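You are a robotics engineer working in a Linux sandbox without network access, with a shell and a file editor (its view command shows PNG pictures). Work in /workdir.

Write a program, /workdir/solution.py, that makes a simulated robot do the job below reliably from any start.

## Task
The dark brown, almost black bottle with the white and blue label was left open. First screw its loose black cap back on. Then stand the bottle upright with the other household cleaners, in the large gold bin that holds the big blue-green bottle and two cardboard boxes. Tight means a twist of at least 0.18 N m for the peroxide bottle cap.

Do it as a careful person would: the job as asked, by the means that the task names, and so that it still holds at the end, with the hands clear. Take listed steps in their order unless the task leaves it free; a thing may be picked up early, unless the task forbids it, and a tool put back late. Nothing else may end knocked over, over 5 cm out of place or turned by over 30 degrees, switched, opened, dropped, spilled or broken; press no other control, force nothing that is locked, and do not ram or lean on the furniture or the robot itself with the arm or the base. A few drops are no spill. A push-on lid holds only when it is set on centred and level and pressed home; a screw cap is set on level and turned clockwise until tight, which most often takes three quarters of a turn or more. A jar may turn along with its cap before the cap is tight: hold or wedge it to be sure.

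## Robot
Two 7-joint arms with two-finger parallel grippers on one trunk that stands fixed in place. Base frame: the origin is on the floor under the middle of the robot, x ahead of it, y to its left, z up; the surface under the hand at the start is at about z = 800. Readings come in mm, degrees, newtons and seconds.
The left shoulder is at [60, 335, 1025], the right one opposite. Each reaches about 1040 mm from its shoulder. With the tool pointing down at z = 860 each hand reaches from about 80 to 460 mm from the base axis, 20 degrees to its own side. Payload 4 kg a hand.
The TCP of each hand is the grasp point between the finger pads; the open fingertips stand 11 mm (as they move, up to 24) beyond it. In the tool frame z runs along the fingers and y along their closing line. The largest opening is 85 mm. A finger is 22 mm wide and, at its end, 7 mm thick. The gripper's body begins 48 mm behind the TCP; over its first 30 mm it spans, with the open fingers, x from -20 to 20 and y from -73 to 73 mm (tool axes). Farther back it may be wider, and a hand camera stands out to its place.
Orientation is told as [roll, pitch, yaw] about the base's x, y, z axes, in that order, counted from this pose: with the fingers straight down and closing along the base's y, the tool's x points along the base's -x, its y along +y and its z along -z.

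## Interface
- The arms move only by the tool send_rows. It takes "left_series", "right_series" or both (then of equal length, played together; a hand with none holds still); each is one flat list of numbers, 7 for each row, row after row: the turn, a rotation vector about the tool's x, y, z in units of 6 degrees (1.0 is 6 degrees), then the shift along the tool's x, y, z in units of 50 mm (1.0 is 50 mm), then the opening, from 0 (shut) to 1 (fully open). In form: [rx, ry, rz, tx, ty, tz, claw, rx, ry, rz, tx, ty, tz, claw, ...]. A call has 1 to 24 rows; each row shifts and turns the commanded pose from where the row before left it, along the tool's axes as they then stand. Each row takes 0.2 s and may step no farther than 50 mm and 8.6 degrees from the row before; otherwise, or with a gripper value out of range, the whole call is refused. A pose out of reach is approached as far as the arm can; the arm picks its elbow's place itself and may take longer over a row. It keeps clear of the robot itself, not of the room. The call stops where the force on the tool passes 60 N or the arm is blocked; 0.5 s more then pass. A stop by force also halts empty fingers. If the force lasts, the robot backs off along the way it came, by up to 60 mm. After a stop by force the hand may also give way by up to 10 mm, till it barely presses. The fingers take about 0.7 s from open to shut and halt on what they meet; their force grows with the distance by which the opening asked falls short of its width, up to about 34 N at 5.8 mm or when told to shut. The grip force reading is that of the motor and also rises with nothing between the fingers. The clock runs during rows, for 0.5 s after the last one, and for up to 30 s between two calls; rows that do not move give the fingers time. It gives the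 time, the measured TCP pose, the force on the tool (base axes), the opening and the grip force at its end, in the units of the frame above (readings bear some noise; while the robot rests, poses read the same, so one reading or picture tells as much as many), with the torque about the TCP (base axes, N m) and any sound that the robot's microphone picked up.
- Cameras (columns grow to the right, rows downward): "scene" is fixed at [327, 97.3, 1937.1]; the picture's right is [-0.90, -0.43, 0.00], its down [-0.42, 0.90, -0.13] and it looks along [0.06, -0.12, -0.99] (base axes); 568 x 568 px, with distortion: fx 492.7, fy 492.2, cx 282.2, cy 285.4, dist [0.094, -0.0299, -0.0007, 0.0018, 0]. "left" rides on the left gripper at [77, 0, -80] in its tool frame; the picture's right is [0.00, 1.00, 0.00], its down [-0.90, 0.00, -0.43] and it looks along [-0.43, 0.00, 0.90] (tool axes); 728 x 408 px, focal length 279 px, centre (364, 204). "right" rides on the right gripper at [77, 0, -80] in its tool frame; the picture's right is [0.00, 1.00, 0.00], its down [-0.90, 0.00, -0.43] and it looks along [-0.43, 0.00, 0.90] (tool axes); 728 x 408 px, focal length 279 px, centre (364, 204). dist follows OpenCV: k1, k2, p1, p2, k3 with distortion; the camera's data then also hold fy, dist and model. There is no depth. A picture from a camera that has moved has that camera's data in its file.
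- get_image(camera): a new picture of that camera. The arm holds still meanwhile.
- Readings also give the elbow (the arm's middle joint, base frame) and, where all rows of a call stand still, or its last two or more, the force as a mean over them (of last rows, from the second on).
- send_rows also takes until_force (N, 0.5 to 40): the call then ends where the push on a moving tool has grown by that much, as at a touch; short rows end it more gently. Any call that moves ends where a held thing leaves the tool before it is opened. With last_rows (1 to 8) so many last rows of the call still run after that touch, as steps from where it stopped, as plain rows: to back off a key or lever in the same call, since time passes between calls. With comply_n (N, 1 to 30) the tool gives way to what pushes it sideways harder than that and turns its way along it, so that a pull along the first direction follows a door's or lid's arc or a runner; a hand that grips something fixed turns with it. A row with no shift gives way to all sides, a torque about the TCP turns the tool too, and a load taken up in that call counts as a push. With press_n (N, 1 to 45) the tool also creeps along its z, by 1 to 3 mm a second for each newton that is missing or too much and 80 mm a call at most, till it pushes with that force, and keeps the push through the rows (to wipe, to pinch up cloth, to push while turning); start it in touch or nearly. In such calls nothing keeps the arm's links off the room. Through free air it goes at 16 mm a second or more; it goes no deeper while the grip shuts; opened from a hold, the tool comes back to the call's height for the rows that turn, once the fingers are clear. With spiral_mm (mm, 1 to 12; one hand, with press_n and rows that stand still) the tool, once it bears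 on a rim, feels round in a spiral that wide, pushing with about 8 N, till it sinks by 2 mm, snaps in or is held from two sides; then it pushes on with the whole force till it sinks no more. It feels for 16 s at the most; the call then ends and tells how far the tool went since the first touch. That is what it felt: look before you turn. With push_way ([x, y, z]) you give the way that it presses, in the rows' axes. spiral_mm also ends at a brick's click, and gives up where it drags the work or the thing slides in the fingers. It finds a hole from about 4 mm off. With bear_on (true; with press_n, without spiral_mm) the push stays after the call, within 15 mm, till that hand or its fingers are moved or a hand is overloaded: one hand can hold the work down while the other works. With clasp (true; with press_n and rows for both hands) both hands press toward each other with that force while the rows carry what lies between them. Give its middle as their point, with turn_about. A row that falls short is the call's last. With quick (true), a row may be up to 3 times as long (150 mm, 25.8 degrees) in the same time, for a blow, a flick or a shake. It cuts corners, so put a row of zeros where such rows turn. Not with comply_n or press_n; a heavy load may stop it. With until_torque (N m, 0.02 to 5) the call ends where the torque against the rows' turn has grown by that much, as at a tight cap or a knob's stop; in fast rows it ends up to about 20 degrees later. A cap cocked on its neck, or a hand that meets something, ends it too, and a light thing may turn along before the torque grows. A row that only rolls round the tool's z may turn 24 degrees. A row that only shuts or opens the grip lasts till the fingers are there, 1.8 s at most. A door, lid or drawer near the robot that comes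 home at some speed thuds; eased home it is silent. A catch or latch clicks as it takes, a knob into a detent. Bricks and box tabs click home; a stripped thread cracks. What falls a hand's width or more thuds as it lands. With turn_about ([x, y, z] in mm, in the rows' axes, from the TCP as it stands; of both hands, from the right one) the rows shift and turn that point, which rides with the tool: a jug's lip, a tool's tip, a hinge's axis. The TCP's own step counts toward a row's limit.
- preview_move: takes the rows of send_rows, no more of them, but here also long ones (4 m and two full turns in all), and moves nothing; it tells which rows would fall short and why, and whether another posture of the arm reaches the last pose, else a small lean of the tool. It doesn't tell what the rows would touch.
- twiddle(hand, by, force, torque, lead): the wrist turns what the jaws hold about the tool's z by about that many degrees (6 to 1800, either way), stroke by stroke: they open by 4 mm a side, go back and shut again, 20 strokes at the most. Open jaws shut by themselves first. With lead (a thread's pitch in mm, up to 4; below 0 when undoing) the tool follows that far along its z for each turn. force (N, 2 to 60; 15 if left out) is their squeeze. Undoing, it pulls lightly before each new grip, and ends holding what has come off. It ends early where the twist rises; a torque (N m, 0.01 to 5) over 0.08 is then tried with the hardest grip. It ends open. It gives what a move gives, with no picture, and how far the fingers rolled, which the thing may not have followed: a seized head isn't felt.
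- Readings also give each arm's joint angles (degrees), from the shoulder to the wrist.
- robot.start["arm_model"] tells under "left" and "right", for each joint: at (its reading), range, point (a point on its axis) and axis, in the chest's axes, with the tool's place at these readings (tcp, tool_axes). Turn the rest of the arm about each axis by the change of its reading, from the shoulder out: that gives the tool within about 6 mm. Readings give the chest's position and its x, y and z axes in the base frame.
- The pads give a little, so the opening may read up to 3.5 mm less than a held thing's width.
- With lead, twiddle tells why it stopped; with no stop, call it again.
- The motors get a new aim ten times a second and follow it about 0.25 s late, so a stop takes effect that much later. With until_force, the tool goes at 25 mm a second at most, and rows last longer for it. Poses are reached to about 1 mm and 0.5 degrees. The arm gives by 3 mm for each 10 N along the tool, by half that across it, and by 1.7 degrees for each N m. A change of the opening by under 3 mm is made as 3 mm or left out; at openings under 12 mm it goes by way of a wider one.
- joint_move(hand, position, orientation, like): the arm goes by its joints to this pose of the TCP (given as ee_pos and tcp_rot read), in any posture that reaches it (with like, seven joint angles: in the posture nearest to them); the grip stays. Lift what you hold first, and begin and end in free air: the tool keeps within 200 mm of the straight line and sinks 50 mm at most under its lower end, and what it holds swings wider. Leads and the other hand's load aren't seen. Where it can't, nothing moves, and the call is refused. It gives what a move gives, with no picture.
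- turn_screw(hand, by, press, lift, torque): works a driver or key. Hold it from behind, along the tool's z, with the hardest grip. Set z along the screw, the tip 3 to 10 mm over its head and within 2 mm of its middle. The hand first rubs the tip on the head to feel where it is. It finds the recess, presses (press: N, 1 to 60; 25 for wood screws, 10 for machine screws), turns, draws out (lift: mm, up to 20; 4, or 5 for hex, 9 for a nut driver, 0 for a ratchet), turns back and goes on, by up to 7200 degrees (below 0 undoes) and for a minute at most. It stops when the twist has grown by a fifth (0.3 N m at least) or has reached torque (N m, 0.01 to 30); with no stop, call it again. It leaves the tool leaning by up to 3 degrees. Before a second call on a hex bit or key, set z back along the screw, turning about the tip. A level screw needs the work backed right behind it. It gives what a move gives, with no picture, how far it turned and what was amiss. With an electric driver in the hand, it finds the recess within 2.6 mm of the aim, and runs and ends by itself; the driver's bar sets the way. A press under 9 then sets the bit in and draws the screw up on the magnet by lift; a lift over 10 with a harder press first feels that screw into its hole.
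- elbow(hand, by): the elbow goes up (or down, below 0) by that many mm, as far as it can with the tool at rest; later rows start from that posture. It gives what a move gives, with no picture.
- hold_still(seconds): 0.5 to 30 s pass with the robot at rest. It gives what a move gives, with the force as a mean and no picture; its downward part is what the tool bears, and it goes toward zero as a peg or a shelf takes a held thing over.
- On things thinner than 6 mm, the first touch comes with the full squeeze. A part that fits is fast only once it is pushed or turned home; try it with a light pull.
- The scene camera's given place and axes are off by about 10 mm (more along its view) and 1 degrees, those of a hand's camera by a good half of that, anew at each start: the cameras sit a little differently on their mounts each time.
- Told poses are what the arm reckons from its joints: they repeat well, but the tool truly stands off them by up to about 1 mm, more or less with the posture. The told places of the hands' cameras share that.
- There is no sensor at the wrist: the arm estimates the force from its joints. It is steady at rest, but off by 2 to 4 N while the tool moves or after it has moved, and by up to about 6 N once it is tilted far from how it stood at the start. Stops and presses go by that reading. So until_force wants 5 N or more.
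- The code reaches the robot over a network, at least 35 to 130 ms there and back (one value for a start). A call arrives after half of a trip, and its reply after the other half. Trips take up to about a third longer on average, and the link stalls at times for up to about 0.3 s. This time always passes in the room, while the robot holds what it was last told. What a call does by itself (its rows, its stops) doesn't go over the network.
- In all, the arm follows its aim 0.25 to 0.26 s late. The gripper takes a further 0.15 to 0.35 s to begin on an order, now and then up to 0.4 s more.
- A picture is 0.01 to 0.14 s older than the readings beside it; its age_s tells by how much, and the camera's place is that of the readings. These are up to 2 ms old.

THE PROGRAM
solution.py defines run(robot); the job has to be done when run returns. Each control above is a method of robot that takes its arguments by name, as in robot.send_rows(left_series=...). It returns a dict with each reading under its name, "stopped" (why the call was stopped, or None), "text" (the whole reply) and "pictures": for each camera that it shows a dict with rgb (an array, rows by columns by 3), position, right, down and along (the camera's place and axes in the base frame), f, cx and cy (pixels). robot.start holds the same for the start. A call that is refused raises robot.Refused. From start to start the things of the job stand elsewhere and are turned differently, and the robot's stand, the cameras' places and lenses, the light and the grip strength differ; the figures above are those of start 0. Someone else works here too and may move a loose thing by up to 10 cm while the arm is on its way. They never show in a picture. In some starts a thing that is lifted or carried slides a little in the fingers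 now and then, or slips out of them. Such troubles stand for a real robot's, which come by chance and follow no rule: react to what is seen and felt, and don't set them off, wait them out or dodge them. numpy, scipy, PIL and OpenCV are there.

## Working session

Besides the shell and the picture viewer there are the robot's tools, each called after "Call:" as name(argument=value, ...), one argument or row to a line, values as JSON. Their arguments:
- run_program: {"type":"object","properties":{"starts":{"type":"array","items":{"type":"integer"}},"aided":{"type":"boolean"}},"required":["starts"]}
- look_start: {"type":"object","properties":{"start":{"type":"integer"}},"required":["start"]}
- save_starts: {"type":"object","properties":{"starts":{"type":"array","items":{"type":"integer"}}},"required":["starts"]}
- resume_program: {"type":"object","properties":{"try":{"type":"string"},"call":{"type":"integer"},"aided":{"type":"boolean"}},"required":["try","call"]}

Start 0 reads:
time_s: 0.0
left_ee_pos: [421.8, 182.8, 1153.4]
left_tcp_rot: [-0.1, 0.0, 0.0]
left_force: [0.0, 0.0, 0.0]
left_moment: [0.0, 0.0, 0.0]
left_gripper_width: 85.1
left_finger_force: 0.0
left_joint angles: [3.6, 12.1, -24.1, 74.3, 4.8, 94.7, 153.2]
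left_elbow: [146.0, 331.1, 1437.1]
right_ee_pos: [337.2, -166.5, 1190.0]
right_tcp_rot: [0.0, 0.0, 0.0]
right_force: [0.0, 0.0, 0.0]
right_moment: [0.0, 0.0, 0.0]
right_gripper_width: 85.1
right_finger_force: 0.1
right_joint angles: [29.4, 1.7, -0.9, 78.4, 0.0, 99.9, 149.7]
right_elbow: [73.0, -329.1, 1445.1]
chest position: [0.1, -0.1, 1024.9]
chest axes: [[1.0, -0.0002, 0.0], [0.0002, 1.0, 0.0], [0.0, 0.0, 1.0]]
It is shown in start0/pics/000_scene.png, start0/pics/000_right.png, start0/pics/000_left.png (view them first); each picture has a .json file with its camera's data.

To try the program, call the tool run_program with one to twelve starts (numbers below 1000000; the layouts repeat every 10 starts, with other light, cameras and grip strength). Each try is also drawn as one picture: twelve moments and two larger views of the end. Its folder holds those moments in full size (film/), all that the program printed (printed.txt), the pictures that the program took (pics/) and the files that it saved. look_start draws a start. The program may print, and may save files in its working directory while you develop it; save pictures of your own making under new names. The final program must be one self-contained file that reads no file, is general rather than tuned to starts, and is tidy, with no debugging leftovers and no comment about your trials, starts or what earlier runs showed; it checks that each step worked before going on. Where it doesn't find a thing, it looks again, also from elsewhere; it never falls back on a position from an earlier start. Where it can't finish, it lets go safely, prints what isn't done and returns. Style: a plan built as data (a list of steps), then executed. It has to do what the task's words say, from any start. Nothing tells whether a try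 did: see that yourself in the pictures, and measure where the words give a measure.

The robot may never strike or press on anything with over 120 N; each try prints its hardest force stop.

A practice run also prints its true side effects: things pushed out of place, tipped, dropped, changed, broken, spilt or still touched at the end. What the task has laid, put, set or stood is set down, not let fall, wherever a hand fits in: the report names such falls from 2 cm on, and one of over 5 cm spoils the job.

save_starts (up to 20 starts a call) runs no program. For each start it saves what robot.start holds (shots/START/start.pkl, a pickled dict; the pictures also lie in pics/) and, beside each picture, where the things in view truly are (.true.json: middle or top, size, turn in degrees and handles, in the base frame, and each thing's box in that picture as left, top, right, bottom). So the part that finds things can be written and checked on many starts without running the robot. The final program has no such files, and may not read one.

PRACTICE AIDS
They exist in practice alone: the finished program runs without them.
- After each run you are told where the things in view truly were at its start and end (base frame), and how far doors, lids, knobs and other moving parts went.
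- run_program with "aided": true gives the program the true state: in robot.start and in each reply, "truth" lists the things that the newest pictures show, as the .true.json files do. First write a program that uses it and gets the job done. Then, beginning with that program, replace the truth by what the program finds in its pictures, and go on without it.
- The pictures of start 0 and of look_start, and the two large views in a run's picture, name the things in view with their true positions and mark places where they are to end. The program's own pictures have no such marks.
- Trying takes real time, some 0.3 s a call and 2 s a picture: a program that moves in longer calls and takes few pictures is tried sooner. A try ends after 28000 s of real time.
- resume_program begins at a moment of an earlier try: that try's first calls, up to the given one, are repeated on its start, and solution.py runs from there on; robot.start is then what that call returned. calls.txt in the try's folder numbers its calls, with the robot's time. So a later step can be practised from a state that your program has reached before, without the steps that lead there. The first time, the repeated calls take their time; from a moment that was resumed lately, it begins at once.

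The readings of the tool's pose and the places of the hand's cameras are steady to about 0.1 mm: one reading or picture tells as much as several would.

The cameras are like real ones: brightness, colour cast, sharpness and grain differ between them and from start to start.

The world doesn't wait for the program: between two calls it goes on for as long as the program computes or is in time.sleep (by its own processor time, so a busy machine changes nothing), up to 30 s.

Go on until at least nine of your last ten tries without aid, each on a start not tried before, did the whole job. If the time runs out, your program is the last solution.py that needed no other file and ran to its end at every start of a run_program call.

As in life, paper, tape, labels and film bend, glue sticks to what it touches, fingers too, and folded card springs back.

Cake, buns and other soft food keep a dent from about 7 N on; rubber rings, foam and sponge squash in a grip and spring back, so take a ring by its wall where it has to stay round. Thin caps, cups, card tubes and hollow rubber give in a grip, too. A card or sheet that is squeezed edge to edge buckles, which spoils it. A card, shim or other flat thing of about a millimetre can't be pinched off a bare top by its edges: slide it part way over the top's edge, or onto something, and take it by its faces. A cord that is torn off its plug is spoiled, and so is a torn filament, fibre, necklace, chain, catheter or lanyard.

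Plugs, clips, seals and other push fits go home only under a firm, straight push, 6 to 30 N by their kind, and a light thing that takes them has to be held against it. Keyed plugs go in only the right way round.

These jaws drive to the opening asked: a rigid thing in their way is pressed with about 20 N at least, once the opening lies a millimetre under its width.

```bash
cd /workdir && ls -laR . | head -50 && for f in start0/pics/*.json; do echo $f; cat $f; echo; done; nproc; free -g; python3 -c "import numpy, scipy, cv2, PIL; print(numpy.__version__, scipy.__version__, cv2.__version__, PIL.__version__)"
```

```text
.:
total 16
drwxr-xr-x  4 agent agent 4096 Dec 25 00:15 .
drwxr-xr-x 22 root  root  4096 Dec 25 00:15 ..
drwxr-xr-x  2 agent agent 4096 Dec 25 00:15 pics
drwxr-xr-x  3 agent agent 4096 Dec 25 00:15 start0

./pics:
total 8
drwxr-xr-x 2 agent agent 4096 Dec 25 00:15 .
drwxr-xr-x 4 agent agent 4096 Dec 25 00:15 ..

./start0:
total 12
drwxr-xr-x 3 agent agent 4096 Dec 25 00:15 .
drwxr-xr-x 4 agent agent 4096 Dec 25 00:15 ..
drwxr-xr-x 2 agent agent 4096 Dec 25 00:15 pics

./start0/pics:
total 1500
drwxr-xr-x 2 agent agent   4096 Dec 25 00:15 .
drwxr-xr-x 3 agent agent   4096 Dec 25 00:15 ..
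-rw-r--r-- 1 agent agent    194 Jan  1  1970 000_left.json
-rw-r--r-- 1 agent agent 521150 Jan  1  1970 000_left.png
-rw-r--r-- 1 agent agent    196 Jan  1  1970 000_right.json
-rw-r--r-- 1 agent agent 494915 Jan  1  1970 000_right.png
-rw-r--r-- 1 agent agent    273 Jan  1  1970 000_scene.json
-rw-r--r-- 1 agent agent 491689 Jan  1  1970 000_scene.png
start0/pics/000_left.json
{"position": [346.2, 184.0, 1233.3], "right": [0.0005, 1.0, -0.0009], "down": [0.9033, -0.0001, 0.4291], "along": [0.4291, -0.001, -0.9033], "f": 279.3, "cx": 364.0, "cy": 204.0, "age_s": 0.024}
start0/pics/000_right.json
{"position": [261.0, -166.5, 1270.1], "right": [0.0006, 1.0, -0.0001], "down": [0.9031, -0.0005, 0.4295], "along": [0.4295, -0.0003, -0.9031], "f": 279.3, "cx": 364.0, "cy": 204.0, "age_s": 0.048}
start0/pics/000_scene.json
{"position": [327.0, 97.3, 1937.1], "right": [-0.9039, -0.4278, 0.0], "down": [-0.424, 0.8958, -0.1335], "along": [0.0571, -0.1206, -0.9911], "f": 492.7, "cx": 282.2, "cy": 285.4, "fy": 492.2, "dist": [0.094, -0.0299, -0.0007, 0.0018, 0], "model": "radial", "age_s": 0.022}
2
               total        used        free      shared  buff/cache   available
Mem:               3           0           3           0           0           3
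Swap:              0           0           0
2.3.5 1.16.1 4.12.0 12.3.0
```

View /workdir/start0/pics/000_scene.png

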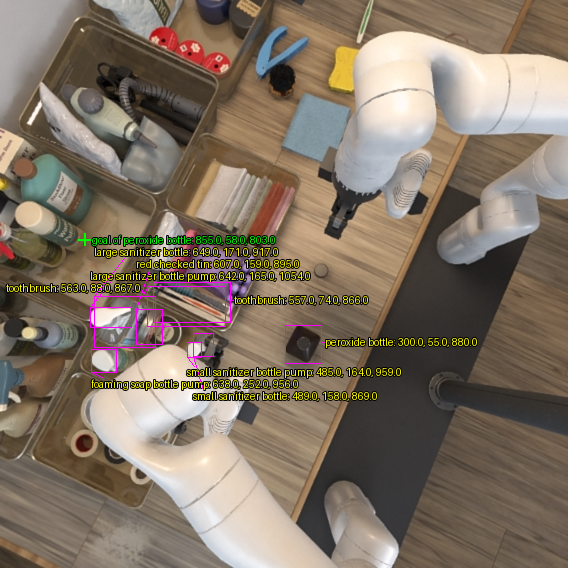

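View /workdir/start0/pics/000_right.png

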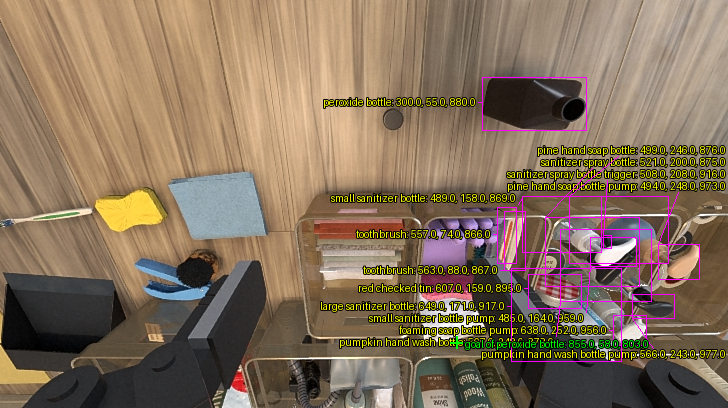

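View /workdir/start0/pics/000_left.png

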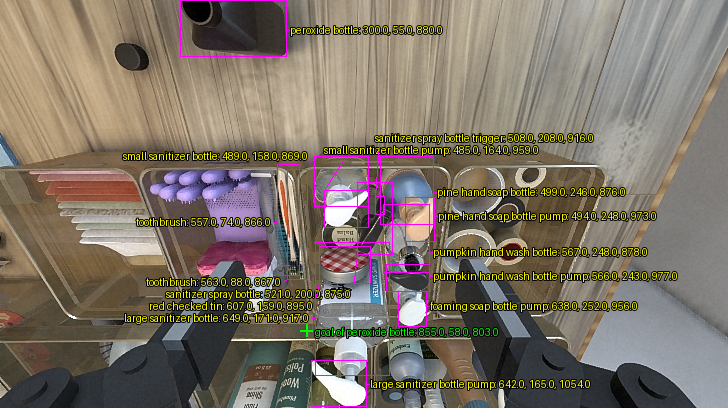

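Call:
save_starts(
  starts=[0,1,2,3,4,5,6,7,8,9,10,11,12,13,14,15,16,17,18,19],
)

```text
shots/0: start.pkl, pics/000_scene.true.json, pics/000_right.true.json, pics/000_left.true.json
shots/1: start.pkl, pics/000_scene.true.json, pics/000_right.true.json, pics/000_left.true.json
shots/2: start.pkl, pics/000_scene.true.json, pics/000_right.true.json, pics/000_left.true.json
shots/3: start.pkl, pics/000_scene.true.json, pics/000_right.true.json, pics/000_left.true.json
shots/4: start.pkl, pics/000_scene.true.json, pics/000_right.true.json, pics/000_left.true.json
shots/5: start.pkl, pics/000_scene.true.json, pics/000_right.true.json, pics/000_left.true.json
shots/6: start.pkl, pics/000_scene.true.json, pics/000_right.true.json, pics/000_left.true.json
shots/7: start.pkl, pics/000_scene.true.json, pics/000_right.true.json, pics/000_left.true.json
shots/8: start.pkl, pics/000_scene.true.json, pics/000_right.true.json, pics/000_left.true.json
shots/9: start.pkl, pics/000_scene.true.json, pics/000_right.true.json, pics/000_left.true.json
shots/10: start.pkl, pics/000_scene.true.json, pics/000_right.true.json, pics/000_left.true.json
shots/11: start.pkl, pics/000_scene.true.json, pics/000_right.true.json, pics/000_left.true.json
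shots/12: start.pkl, pics/000_scene.true.json, pics/000_right.true.json, pics/000_left.true.json
shots/13: start.pkl, pics/000_scene.true.json, pics/000_right.true.json, pics/000_left.true.json
shots/14: start.pkl, pics/000_scene.true.json, pics/000_right.true.json, pics/000_left.true.json
shots/15: start.pkl, pics/000_scene.true.json, pics/000_right.true.json, pics/000_left.true.json
shots/16: start.pkl, pics/000_scene.true.json, pics/000_right.true.json, pics/000_left.true.json
shots/17: start.pkl, pics/000_scene.true.json, pics/000_right.true.json, pics/000_left.true.json
shots/18: start.pkl, pics/000_scene.true.json, pics/000_right.true.json, pics/000_left.true.json
shots/19: start.pkl, pics/000_scene.true.json, pics/000_right.true.json, pics/000_left.true.json
```

```bash
cd /workdir && ls shots/0 shots/0/pics && cat shots/0/pics/000_scene.true.json && echo && python3 -c "
import pickle
s=pickle.load(open('shots/0/start.pkl','rb'))
for k,v in s.items():
    if k=='pictures':
        for c,p in v.items(): print(c,{a:(b.shape if hasattr(b,'shape') and b.ndim>1 else b) for a,b in p.items()})
    else: print(k,repr(v))
"
```

```text
shots/0:
pics
start.pkl

shots/0/pics:
000_left.json
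000_left.png
000_left.true.json
000_right.json
000_right.png
000_right.true.json
000_scene.json
000_scene.png
000_scene.true.json
{"time_s": 0.0, "things": [{"name": "peroxide bottle", "centre": [300.0, 55.0, 880.0], "size": [64.0, 56.0, 160.0], "yaw": -92.0, "tilt": 0, "foot_top_z": [800.0, 960.0], "box": [285, 325, 321, 363]}, {"name": "household cleaner bin", "top": [855.0, 58.0, 803.0], "size": [246.0, 279.0], "yaw": -90.0}, {"name": "pine hand soap bottle pump", "centre": [494.0, 248.0, 973.0], "moves": "slides", "axis": [0.0, 0.0, -1.0], "now": -0.0, "shut_open": [0.0, 13.0]}, {"name": "small sanitizer bottle pump", "centre": [485.0, 164.0, 959.0], "moves": "slides", "axis": [0.0, 0.0, -1.0], "now": -0.0, "shut_open": [0.0, 13.0], "box": [187, 342, 201, 357]}, {"name": "pumpkin hand wash bottle pump", "centre": [566.0, 243.0, 977.0], "moves": "slides", "axis": [0.0, 0.0, -1.0], "now": -0.0, "shut_open": [0.0, 13.0]}, {"name": "large sanitizer bottle pump", "centre": [642.0, 165.0, 1054.0], "moves": "slides", "axis": [0.0, 0.0, -1.0], "now": -0.0, "shut_open": [0.0, 13.0], "box": [90, 307, 131, 327]}, {"name": "sanitizer spray bottle trigger", "centre": [508.0, 208.0, 916.0], "moves": "turns", "axis": [-0.47, -0.88, 0.0], "pivot": [512.0, 206.0, 931.0], "now": -0.0, "shut_open": [0.0, 20.0]}, {"name": "foaming soap bottle pump", "centre": [638.0, 252.0, 956.0], "moves": "slides", "axis": [0.0, 0.0, -1.0], "now": -0.0, "shut_open": [0.0, 13.0], "box": [91, 349, 116, 372]}, {"name": "small sanitizer bottle", "centre": [489.0, 158.0, 869.0], "size": [72.0, 43.0, 133.0], "yaw": -90.0, "tilt": 0, "foot_top_z": [803.0, 936.0], "box": [193, 333, 213, 356]}, {"name": "sanitizer spray bottle", "centre": [521.0, 200.0, 875.0], "size": [44.0, 64.0, 145.0], "yaw": -90.0, "tilt":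 0, "foot_top_z": [803.0, 948.0]}, {"name": "pine hand soap bottle", "centre": [499.0, 246.0, 876.0], "size": [63.0, 63.0, 147.0], "yaw": -80.0, "tilt": 0, "foot_top_z": [803.0, 950.0]}, {"name": "red checked tin", "centre": [607.0, 159.0, 895.0], "size": [74.0, 74.0, 18.0], "yaw": -91.0, "tilt": 95, "foot_top_z": [852.0, 938.0], "box": [136, 309, 162, 344]}, {"name": "pumpkin hand wash bottle", "centre": [567.0, 248.0, 878.0], "size": [62.0, 62.0, 151.0], "yaw": -80.0, "tilt": 0, "foot_top_z": [803.0, 954.0]}, {"name": "toothbrush", "centre": [563.0, 88.0, 867.0], "size": [188.0, 14.0, 16.0], "yaw": 0.0, "tilt": 0, "foot_top_z": [859.0, 874.0], "box": [147, 286, 225, 326]}, {"name": "toothbrush", "centre": [557.0, 74.0, 866.0], "size": [188.0, 14.0, 16.0], "yaw": 0.0, "tilt": 0, "foot_top_z": [858.0, 873.0], "box": [153, 282, 230, 322]}, {"name": "large sanitizer bottle", "centre": [649.0, 171.0, 917.0], "size": [96.0, 55.0, 228.0], "yaw": -90.0, "tilt": 0, "foot_top_z": [803.0, 1031.0], "box": [94, 296, 155, 347]}]}
stopped None
text 'time_s: 0.0\nleft_ee_pos: [421.8, 182.8, 1153.4]\nleft_tcp_rot: [-0.1, 0.0, 0.0]\nleft_force: [0.0, 0.0, 0.0]\nleft_moment: [0.0, 0.0, 0.0]\nleft_gripper_width: 85.1\nleft_finger_force: 0.0\nleft_joint angles: [3.6, 12.1, -24.1, 74.3, 4.8, 94.7, 153.2]\nleft_elbow: [146.0, 331.1, 1437.1]\nright_ee_pos: [337.2, -166.5, 1190.0]\nright_tcp_rot: [0.0, 0.0, 0.0]\nright_force: [0.0, 0.0, 0.0]\nright_moment: [0.0, 0.0, 0.0]\nright_gripper_width: 85.1\nright_finger_force: 0.1\nright_joint angles: [29.4, 1.7, -0.9, 78.4, 0.0, 99.9, 149.7]\nright_elbow: [73.0, -329.1, 1445.1]\nchest position: [0.1, -0.1, 1024.9]\nchest axes: [[1.0, -0.0002, 0.0], [0.0002, 1.0, 0.0], [0.0, 0.0, 1.0]]'
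time_s 0.0
left_ee_pos [421.8, 182.8, 1153.4]
left_tcp_rot [-0.1, 0.0, 0.0]
left_force [0.0, 0.0, 0.0]
left_moment [0.0, 0.0, 0.0]
left_gripper_width 85.1
left_finger_force 0.0
left_joint angles [3.6, 12.1, -24.1, 74.3, 4.8, 94.7, 153.2]
left_elbow [146.0, 331.1, 1437.1]
right_ee_pos [337.2, -166.5, 1190.0]
right_tcp_rot [0.0, 0.0, 0.0]
right_force [0.0, 0.0, 0.0]
right_moment [0.0, 0.0, 0.0]
right_gripper_width 85.1
right_finger_force 0.1
right_joint angles [29.4, 1.7, -0.9, 78.4, 0.0, 99.9, 149.7]
right_elbow [73.0, -329.1, 1445.1]
chest position [0.1, -0.1, 1024.9]
chest axes [[1.0, -0.0002, 0.0], [0.0002, 1.0, 0.0], [0.0, 0.0, 1.0]]
scene {'position': array([ 327. ,   97.3, 1937.1]), 'right': array([-0.9039, -0.4278,  0.    ]), 'down': array([-0.424 ,  0.8958, -0.1335]), 'along': array([ 0.0571, -0.1206, -0.9911]), 'f': 492.7, 'cx': 282.2, 'cy': 285.4, 'fy': 492.2, 'dist': array([ 0.094 , -0.0299, -0.0007,  0.0018,  0.    ]), 'model': 'radial', 'age_s': 0.022, 'rgb': (568, 568, 3)}
right {'position': array([ 261. , -166.5, 1270.1]), 'right': array([ 6.e-04,  1.e+00, -1.e-04]), 'down': array([ 9.031e-01, -5.000e-04,  4.295e-01]), 'along': array([ 4.295e-01, -3.000e-04, -9.031e-01]), 'f': 279.3, 'cx': 364.0, 'cy': 204.0, 'age_s': 0.048, 'rgb': (408, 728, 3)}
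left {'position': array([ 346.2,  184. , 1233.3]), 'right': array([ 5.e-04,  1.e+00, -9.e-04]), 'down': array([ 9.033e-01, -1.000e-04,  4.291e-01]), 'along': array([ 0.4291, -0.001 , -0.9033]), 'f': 279.3, 'cx': 364.0, 'cy': 204.0, 'age_s': 0.024, 'rgb': (408, 728, 3)}
arm_model {'left': {'at': [3.6, 12.06, -24.09, 74.3, 4.84, 94.66, 153.17], 'range': [[-175.0, 175.0], [-126.0, 126.0], [-175.0, 175.0], [2.0, 145.0], [-175.0, 175.0], [-117.0, 117.0], [-175.0, 175.0]], 'point': [[60.0, 330.0, -128.4], [60.3, 335.4, 0.0], [104.6, 339.0, 205.7], [145.6, 330.6, 412.0], [328.0, 231.2, 429.5], [422.2, 183.4, 438.1], [422.0, 183.1, 270.6]], 'axis': [[0.0, 0.0, -1.0], [0.0629, 0.998, 0.0], [0.2085, -0.0131, 0.9779], [0.4557, 0.886, -0.0853], [0.8895, -0.4497, 0.0811], [0.4513, 0.8924, -0.0012], [-0.0007, -0.001, -1.0]], 'slides': [False, False, False, False, False, False, False], 'tcp': [421.9, 182.9, 128.6], 'tool_axes': [[-1.0, 0.0, 0.0007], [0.0, 1.0, -0.001], [-0.0007, -0.001, -1.0]]}, 'right': {'at': [29.45, 1.7, -0.88, 78.4, 0.03, 99.91, 149.68], 'range': [[-175.0, 175.0], [-126.0, 126.0], [-175.0, 175.0], [2.0, 145.0], [-175.0, 175.0], [-117.0, 117.0], [-175.0, 175.0]], 'point': [[60.0, -330.0, -128.4], [62.6, -334.7, 0.0], [71.2, -337.2, 210.3], [73.4, -328.6, 420.6], [247.5, -219.4, 456.4], [337.4, -166.6, 474.6], [337.3, -166.5, 307.2]], 'axis': [[0.0, 0.0, 1.0], [-0.4916, 0.8708, 0.0], [-0.0258, -0.0146, -0.9996], [-0.5049, 0.8632, 0.0005], [-0.8504, -0.4973, -0.1719], [-0.5048, 0.8632, 0.0], [0.0002, 0.0002, 1.0]], 'slides': [False, False, False, False, False, False, False], 'tcp': [337.3, -166.5, 165.1], 'tool_axes': [[-1.0, 0.0, 0.0002], [0.0, 1.0, -0.0002], [-0.0002, -0.0002, -1.0]]}}
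```

```bash
cd /workdir && mkdir -p dev && cat > dev/mont.py <<'EOF'
import pickle, json, numpy as np, cv2, sys
from PIL import Image
def load(i): return pickle.load(open(f'/workdir/shots/{i}/start.pkl','rb'))
if __name__=='__main__':
    for i in range(20):
        s=load(i)
        th={}
        for c in ['scene','left','right']:
            t=json.load(open(f'/workdir/shots/{i}/pics/000_{c}.true.json'))
            for x in t['things']:
                if 'perox' in x['name'] or 'bin' in x['name'] or 'cap' in x['name']: th[x['name']]={k:v for k,v in x.items() if k not in('name','box')}
        p=s['pictures']['scene']
        print(i,s['left_ee_pos'],s['left_tcp_rot'],s['right_ee_pos'],s['right_tcp_rot'],s['chest position'],p['position'],p['along'],p['f'],p['rgb'].shape, s['pictures']['left']['f'])
        for k,v in th.items(): print('    ',k,v)
    for g in range(3):
        ims=[load(i)['pictures']['scene']['rgb'] for i in range(g*4,g*4+4)]
        ims=[cv2.resize(m,(700,700),interpolation=cv2.INTER_CUBIC) for m in ims]
        Image.fromarray(np.vstack([np.hstack(ims[:2]),np.hstack(ims[2:])])).save(f'dev/m{g}.png')
EOF
python3 dev/mont.py
```

```text
0 [421.8, 182.8, 1153.4] [-0.1, 0.0, 0.0] [337.2, -166.5, 1190.0] [0.0, 0.0, 0.0] [0.1, -0.1, 1024.9] [ 327.    97.3 1937.1] [ 0.0571 -0.1206 -0.9911] 492.7 (568, 568, 3) 279.3
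     peroxide bottle {'centre': [300.0, 55.0, 880.0], 'size': [64.0, 56.0, 160.0], 'yaw': -92.0, 'tilt': 0, 'foot_top_z': [800.0, 960.0]}
     household cleaner bin {'top': [855.0, 58.0, 803.0], 'size': [246.0, 279.0], 'yaw': -90.0}
1 [413.1, 202.4, 1153.8] [0.0, 0.0, 0.0] [437.3, -141.4, 1124.8] [0.0, 0.0, 0.0] [-0.1, 0.2, 1024.5] [ 356.    -4.2 2286.3] [ 0.0763  0.0223 -0.9968] 679.1 (568, 568, 3) 279.3
     peroxide bottle {'centre': [321.0, 86.0, 880.0], 'size': [64.0, 56.0, 160.0], 'yaw': 118.0, 'tilt': 0, 'foot_top_z': [800.0, 960.0]}
     household cleaner bin {'top': [855.0, 108.0, 803.0], 'size': [246.0, 279.0], 'yaw': -90.0}
2 [425.7, 174.2, 1151.5] [0.0, 0.0, 0.0] [429.4, -162.7, 1121.6] [0.1, 0.0, 0.1] [0.1, -0.1, 1024.8] [ 824.1  222.4 1877.3] [-0.3667 -0.2278 -0.902 ] 619.7 (568, 568, 3) 279.3
     peroxide bottle {'centre': [389.0, 53.0, 880.0], 'size': [64.0, 56.0, 160.0], 'yaw': 130.0, 'tilt': 0, 'foot_top_z': [800.0, 960.0]}
     household cleaner bin {'top': [855.0, 58.0, 803.0], 'size': [246.0, 279.0], 'yaw': -90.0}
3 [391.4, 242.5, 1186.7] [0.0, -0.2, 0.1] [447.4, -106.3, 1071.2] [0.0, 0.0, 0.0] [0.0, 0.1, 1024.8] [ 247.6  -13.7 1947.4] [ 0.1451  0.0864 -0.9856] 540.5 (568, 568, 3) 279.3
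     peroxide bottle {'centre': [252.0, 87.0, 880.0], 'size': [64.0, 56.0, 160.0], 'yaw': -132.0, 'tilt': 0, 'foot_top_z': [800.0, 960.0]}
     household cleaner bin {'top': [855.0, 108.0, 803.0], 'size': [246.0, 279.0], 'yaw': -90.0}
4 [409.7, 208.7, 1121.2] [0.0, 0.0, 0.0] [412.3, -204.1, 1134.9] [0.0, -0.1, 0.1] [-0.0, -0.0, 1024.7] [ 310.9   17.6 1934.3] [ 0.1019 -0.0221 -0.9945] 487.6 (568, 568, 3) 279.3
     peroxide bottle {'centre': [298.0, 19.0, 880.0], 'size': [64.0, 56.0, 160.0], 'yaw': -128.0, 'tilt': 0, 'foot_top_z': [800.0, 960.0]}
     household cleaner bin {'top': [855.0, 108.0, 803.0], 'size': [246.0, 279.0], 'yaw': -90.0}
5 [404.9, 218.2, 1127.1] [0.0, 0.0, 0.0] [348.8, -141.3, 1166.0] [0.0, 0.0, -0.1] [0.0, 0.2, 1024.8] [ 365.8   83.  1928.8] [ 0.0549 -0.0781 -0.9954] 547.6 (568, 568, 3) 279.3
     peroxide bottle {'centre': [387.0, 89.0, 880.0], 'size': [64.0, 56.0, 160.0], 'yaw': 163.0, 'tilt': 0, 'foot_top_z': [800.0, 960.0]}
     household cleaner bin {'top': [855.0, 108.0, 803.0], 'size': [246.0, 279.0], 'yaw': -90.0}
6 [397.1, 231.6, 1159.0] [0.0, 0.0, 0.0] [348.7, -140.9, 1166.4] [0.0, 0.0, 0.0] [-0.0, -0.1, 1024.8] [ 291.5  155.4 1932.1] [ 0.1233 -0.1221 -0.9848] 591.0 (568, 568, 3) 279.3
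     peroxide bottle {'centre': [286.0, 51.0, 880.0], 'size': [64.0, 56.0, 160.0], 'yaw': -144.0, 'tilt': 0, 'foot_top_z': [800.0, 960.0]}
     household cleaner bin {'top': [855.0, 158.0, 803.0], 'size': [246.0, 279.0], 'yaw': -90.0}
7 [399.9, 226.9, 1175.2] [0.0, 0.0, 0.0] [433.2, -155.0, 1148.0] [0.0, -0.1, 0.0] [-0.0, -0.2, 1024.9] [ 399.5   77.7 1932.9] [-0.004  -0.08   -0.9968] 442.5 (568, 568, 3) 279.3
     peroxide bottle {'centre': [361.0, 129.0, 880.0], 'size': [64.0, 56.0, 160.0], 'yaw': -47.0, 'tilt': 0, 'foot_top_z': [800.0, 960.0]}
     household cleaner bin {'top': [855.0, 108.0, 803.0], 'size': [246.0, 279.0], 'yaw': -90.0}
8 [455.5, 63.9, 1138.1] [0.1, 0.0, 0.0] [376.2, -264.7, 1183.7] [0.0, 0.1, -0.1] [0.1, -0.1, 1024.8] [ 280.7  -83.1 1949.6] [ 0.1197  0.0252 -0.9925] 456.9 (568, 568, 3) 279.3
     peroxide bottle {'centre': [257.0, -88.0, 880.0], 'size': [64.0, 56.0, 160.0], 'yaw': -47.0, 'tilt': 0, 'foot_top_z': [800.0, 960.0]}
     household cleaner bin {'top': [855.0, 58.0, 803.0], 'size': [246.0, 279.0], 'yaw': -90.0}
     scrubbing glove {'centre': [548.0, -18.0, 845.0], 'corners': [[676.0, -66.0, 825.0], [677.0, 31.0, 827.0], [480.0, 40.0, 892.0], [469.0, -63.0, 916.0]], 'top_z': 949.0}
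9 [340.8, 158.9, 1187.1] [0.0, 0.0, -0.1] [425.3, -174.2, 1146.2] [-0.1, 0.1, -0.1] [0.1, -0.1, 1024.8] [ 169.4    6.4 1923.6] [ 0.203  -0.0577 -0.9775] 465.4 (568, 568, 3) 279.3
     peroxide bottle {'centre': [255.0, 73.0, 880.0], 'size': [64.0, 56.0, 160.0], 'yaw': 41.0, 'tilt': 0, 'foot_top_z': [800.0, 960.0]}
     household cleaner bin {'top': [855.0, 58.0, 803.0], 'size': [246.0, 279.0], 'yaw': -90.0}
10 [334.5, 172.5, 1176.3] [0.0, 0.0, 0.0] [352.4, -132.0, 1176.4] [0.0, 0.0, -0.1] [0.0, 0.1, 1024.9] [ 842.8  169.2 1897.1] [-0.4232 -0.1441 -0.8945] 589.0 (568, 568, 3) 279.3
     peroxide bottle {'centre': [300.0, 55.0, 880.0], 'size': [64.0, 56.0, 160.0], 'yaw': -92.0, 'tilt': 0, 'foot_top_z': [800.0, 960.0]}
     household cleaner bin {'top': [855.0, 58.0, 803.0], 'size': [246.0, 279.0], 'yaw': -90.0}
     peroxide bottle cap {'centre': [330.0, -120.0, 808.0], 'size': [32.0, 32.0, 17.0], 'yaw': -90.0, 'tilt': 0, 'foot_top_z': [800.0, 817.0]}
11 [425.1, 175.4, 1106.3] [-0.1, -0.1, 0.0] [353.1, -132.2, 1186.5] [0.0, 0.0, -0.1] [-0.1, 0.0, 1025.0] [ 397.5  179.1 2286.4] [ 0.0227 -0.1043 -0.9943] 724.8 (568, 568, 3) 279.3
     peroxide bottle {'centre': [321.0, 86.0, 880.0], 'size': [64.0, 56.0, 160.0], 'yaw': 118.0, 'tilt': 0, 'foot_top_z': [800.0, 960.0]}
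     household cleaner bin {'top': [855.0, 108.0, 803.0], 'size': [246.0, 279.0], 'yaw': -90.0}
12 [337.6, 165.7, 1198.7] [0.0, 0.1, 0.0] [436.6, -144.5, 1131.0] [0.0, 0.0, 0.0] [-0.0, -0.2, 1024.9] [ 787.5  172.7 1902.5] [-0.3431 -0.1788 -0.9221] 615.8 (568, 568, 3) 279.3
     peroxide bottle {'centre': [389.0, 53.0, 880.0], 'size': [64.0, 56.0, 160.0], 'yaw': 130.0, 'tilt': 0, 'foot_top_z': [800.0, 960.0]}
     household cleaner bin {'top': [855.0, 58.0, 803.0], 'size': [246.0, 279.0], 'yaw': -90.0}
13 [382.4, 255.3, 1159.7] [0.0, 0.0, 0.0] [447.1, -105.6, 1123.0] [0.0, 0.1, 0.0] [0.1, -0.0, 1024.8] [ 365.7   73.7 1975.9] [ 0.0246 -0.0216 -0.9995] 458.3 (568, 568, 3) 279.3
     peroxide bottle {'centre': [252.0, 87.0, 880.0], 'size': [64.0, 56.0, 160.0], 'yaw': -132.0, 'tilt': 0, 'foot_top_z': [800.0, 960.0]}
     household cleaner bin {'top': [855.0, 108.0, 803.0], 'size': [246.0, 279.0], 'yaw': -90.0}
14 [353.3, 130.4, 1151.6] [0.1, 0.1, 0.0] [355.8, -121.7, 1195.4] [0.0, 0.0, 0.0] [0.1, 0.1, 1024.8] [ 313.8  -58.1 1932.2] [ 0.1215  0.0721 -0.99  ] 527.8 (568, 568, 3) 279.3
     peroxide bottle {'centre': [298.0, 19.0, 880.0], 'size': [64.0, 56.0, 160.0], 'yaw': -128.0, 'tilt': 0, 'foot_top_z': [800.0, 960.0]}
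     household cleaner bin {'top': [855.0, 108.0, 803.0], 'size': [246.0, 279.0], 'yaw': -90.0}
     scrubbing glove {'centre': [548.0, 32.0, 845.0], 'corners': [[676.0, -16.0, 825.0], [677.0, 81.0, 827.0], [480.0, 90.0, 892.0], [469.0, -13.0, 916.0]], 'top_z': 949.0}
15 [386.0, 250.5, 1189.3] [0.0, 0.0, 0.0] [431.4, -158.2, 1091.7] [0.1, 0.0, 0.0] [-0.2, -0.1, 1024.9] [ 288.5  115.7 1909.2] [ 0.1404 -0.1339 -0.981 ] 614.5 (568, 568, 3) 279.3
     peroxide bottle {'centre': [387.0, 89.0, 880.0], 'size': [64.0, 56.0, 160.0], 'yaw': 163.0, 'tilt': 0, 'foot_top_z': [800.0, 960.0]}
     household cleaner bin {'top': [855.0, 108.0, 803.0], 'size': [246.0, 279.0], 'yaw': -90.0}
16 [406.2, 215.8, 1094.5] [0.0, 0.0, 0.0] [429.1, -166.3, 1105.9] [0.2, 0.1, -0.2] [0.2, -0.1, 1024.5] [ 389.1    9.3 1952.5] [ 0.0443  0.0227 -0.9988] 487.0 (568, 568, 3) 279.3
     peroxide bottle {'centre': [286.0, 51.0, 880.0], 'size': [64.0, 56.0, 160.0], 'yaw': -144.0, 'tilt': 0, 'foot_top_z': [800.0, 960.0]}
     household cleaner bin {'top': [855.0, 158.0, 803.0], 'size': [246.0, 279.0], 'yaw': -90.0}
17 [401.6, 223.7, 1121.7] [0.1, -0.2, 0.0] [369.3, -71.6, 1173.2] [0.0, 0.0, 0.0] [0.0, -0.1, 1024.7] [ 347.5   82.1 1927.2] [ 0.0592 -0.0716 -0.9957] 551.0 (568, 568, 3) 279.3
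     peroxide bottle {'centre': [361.0, 129.0, 880.0], 'size': [64.0, 56.0, 160.0], 'yaw': -47.0, 'tilt': 0, 'foot_top_z': [800.0, 960.0]}
     household cleaner bin {'top': [855.0, 108.0, 803.0], 'size': [246.0, 279.0], 'yaw': -90.0}
18 [364.9, 91.3, 1177.4] [0.0, 0.0, 0.0] [330.0, -180.9, 1184.5] [0.0, 0.0, 0.0] [-0.1, -0.0, 1024.7] [ 131.5  -88.  2273.5] [ 0.2105  0.0234 -0.9773] 663.3 (568, 568, 3) 279.3
     peroxide bottle {'centre': [257.0, -88.0, 880.0], 'size': [64.0, 56.0, 160.0], 'yaw': -47.0, 'tilt': 0, 'foot_top_z': [800.0, 960.0]}
     household cleaner bin {'top': [855.0, 58.0, 803.0], 'size': [246.0, 279.0], 'yaw': -90.0}
     peroxide bottle cap {'centre': [330.0, -120.0, 808.0], 'size': [32.0, 32.0, 17.0], 'yaw': -90.0, 'tilt': 0, 'foot_top_z': [800.0, 817.0]}
19 [343.4, 152.8, 1193.9] [0.0, 0.0, 0.0] [413.5, -201.4, 1155.5] [-0.1, 0.0, 0.0] [0.1, 0.1, 1024.7] [ 324.8    9.6 1963.6] [ 0.0672  0.0299 -0.9973] 513.8 (568, 568, 3) 279.3
     peroxide bottle {'centre': [255.0, 73.0, 880.0], 'size': [64.0, 56.0, 160.0], 'yaw': 41.0, 'tilt': 0, 'foot_top_z': [800.0, 960.0]}
     household cleaner bin {'top': [855.0, 58.0, 803.0], 'size': [246.0, 279.0], 'yaw': -90.0}
```

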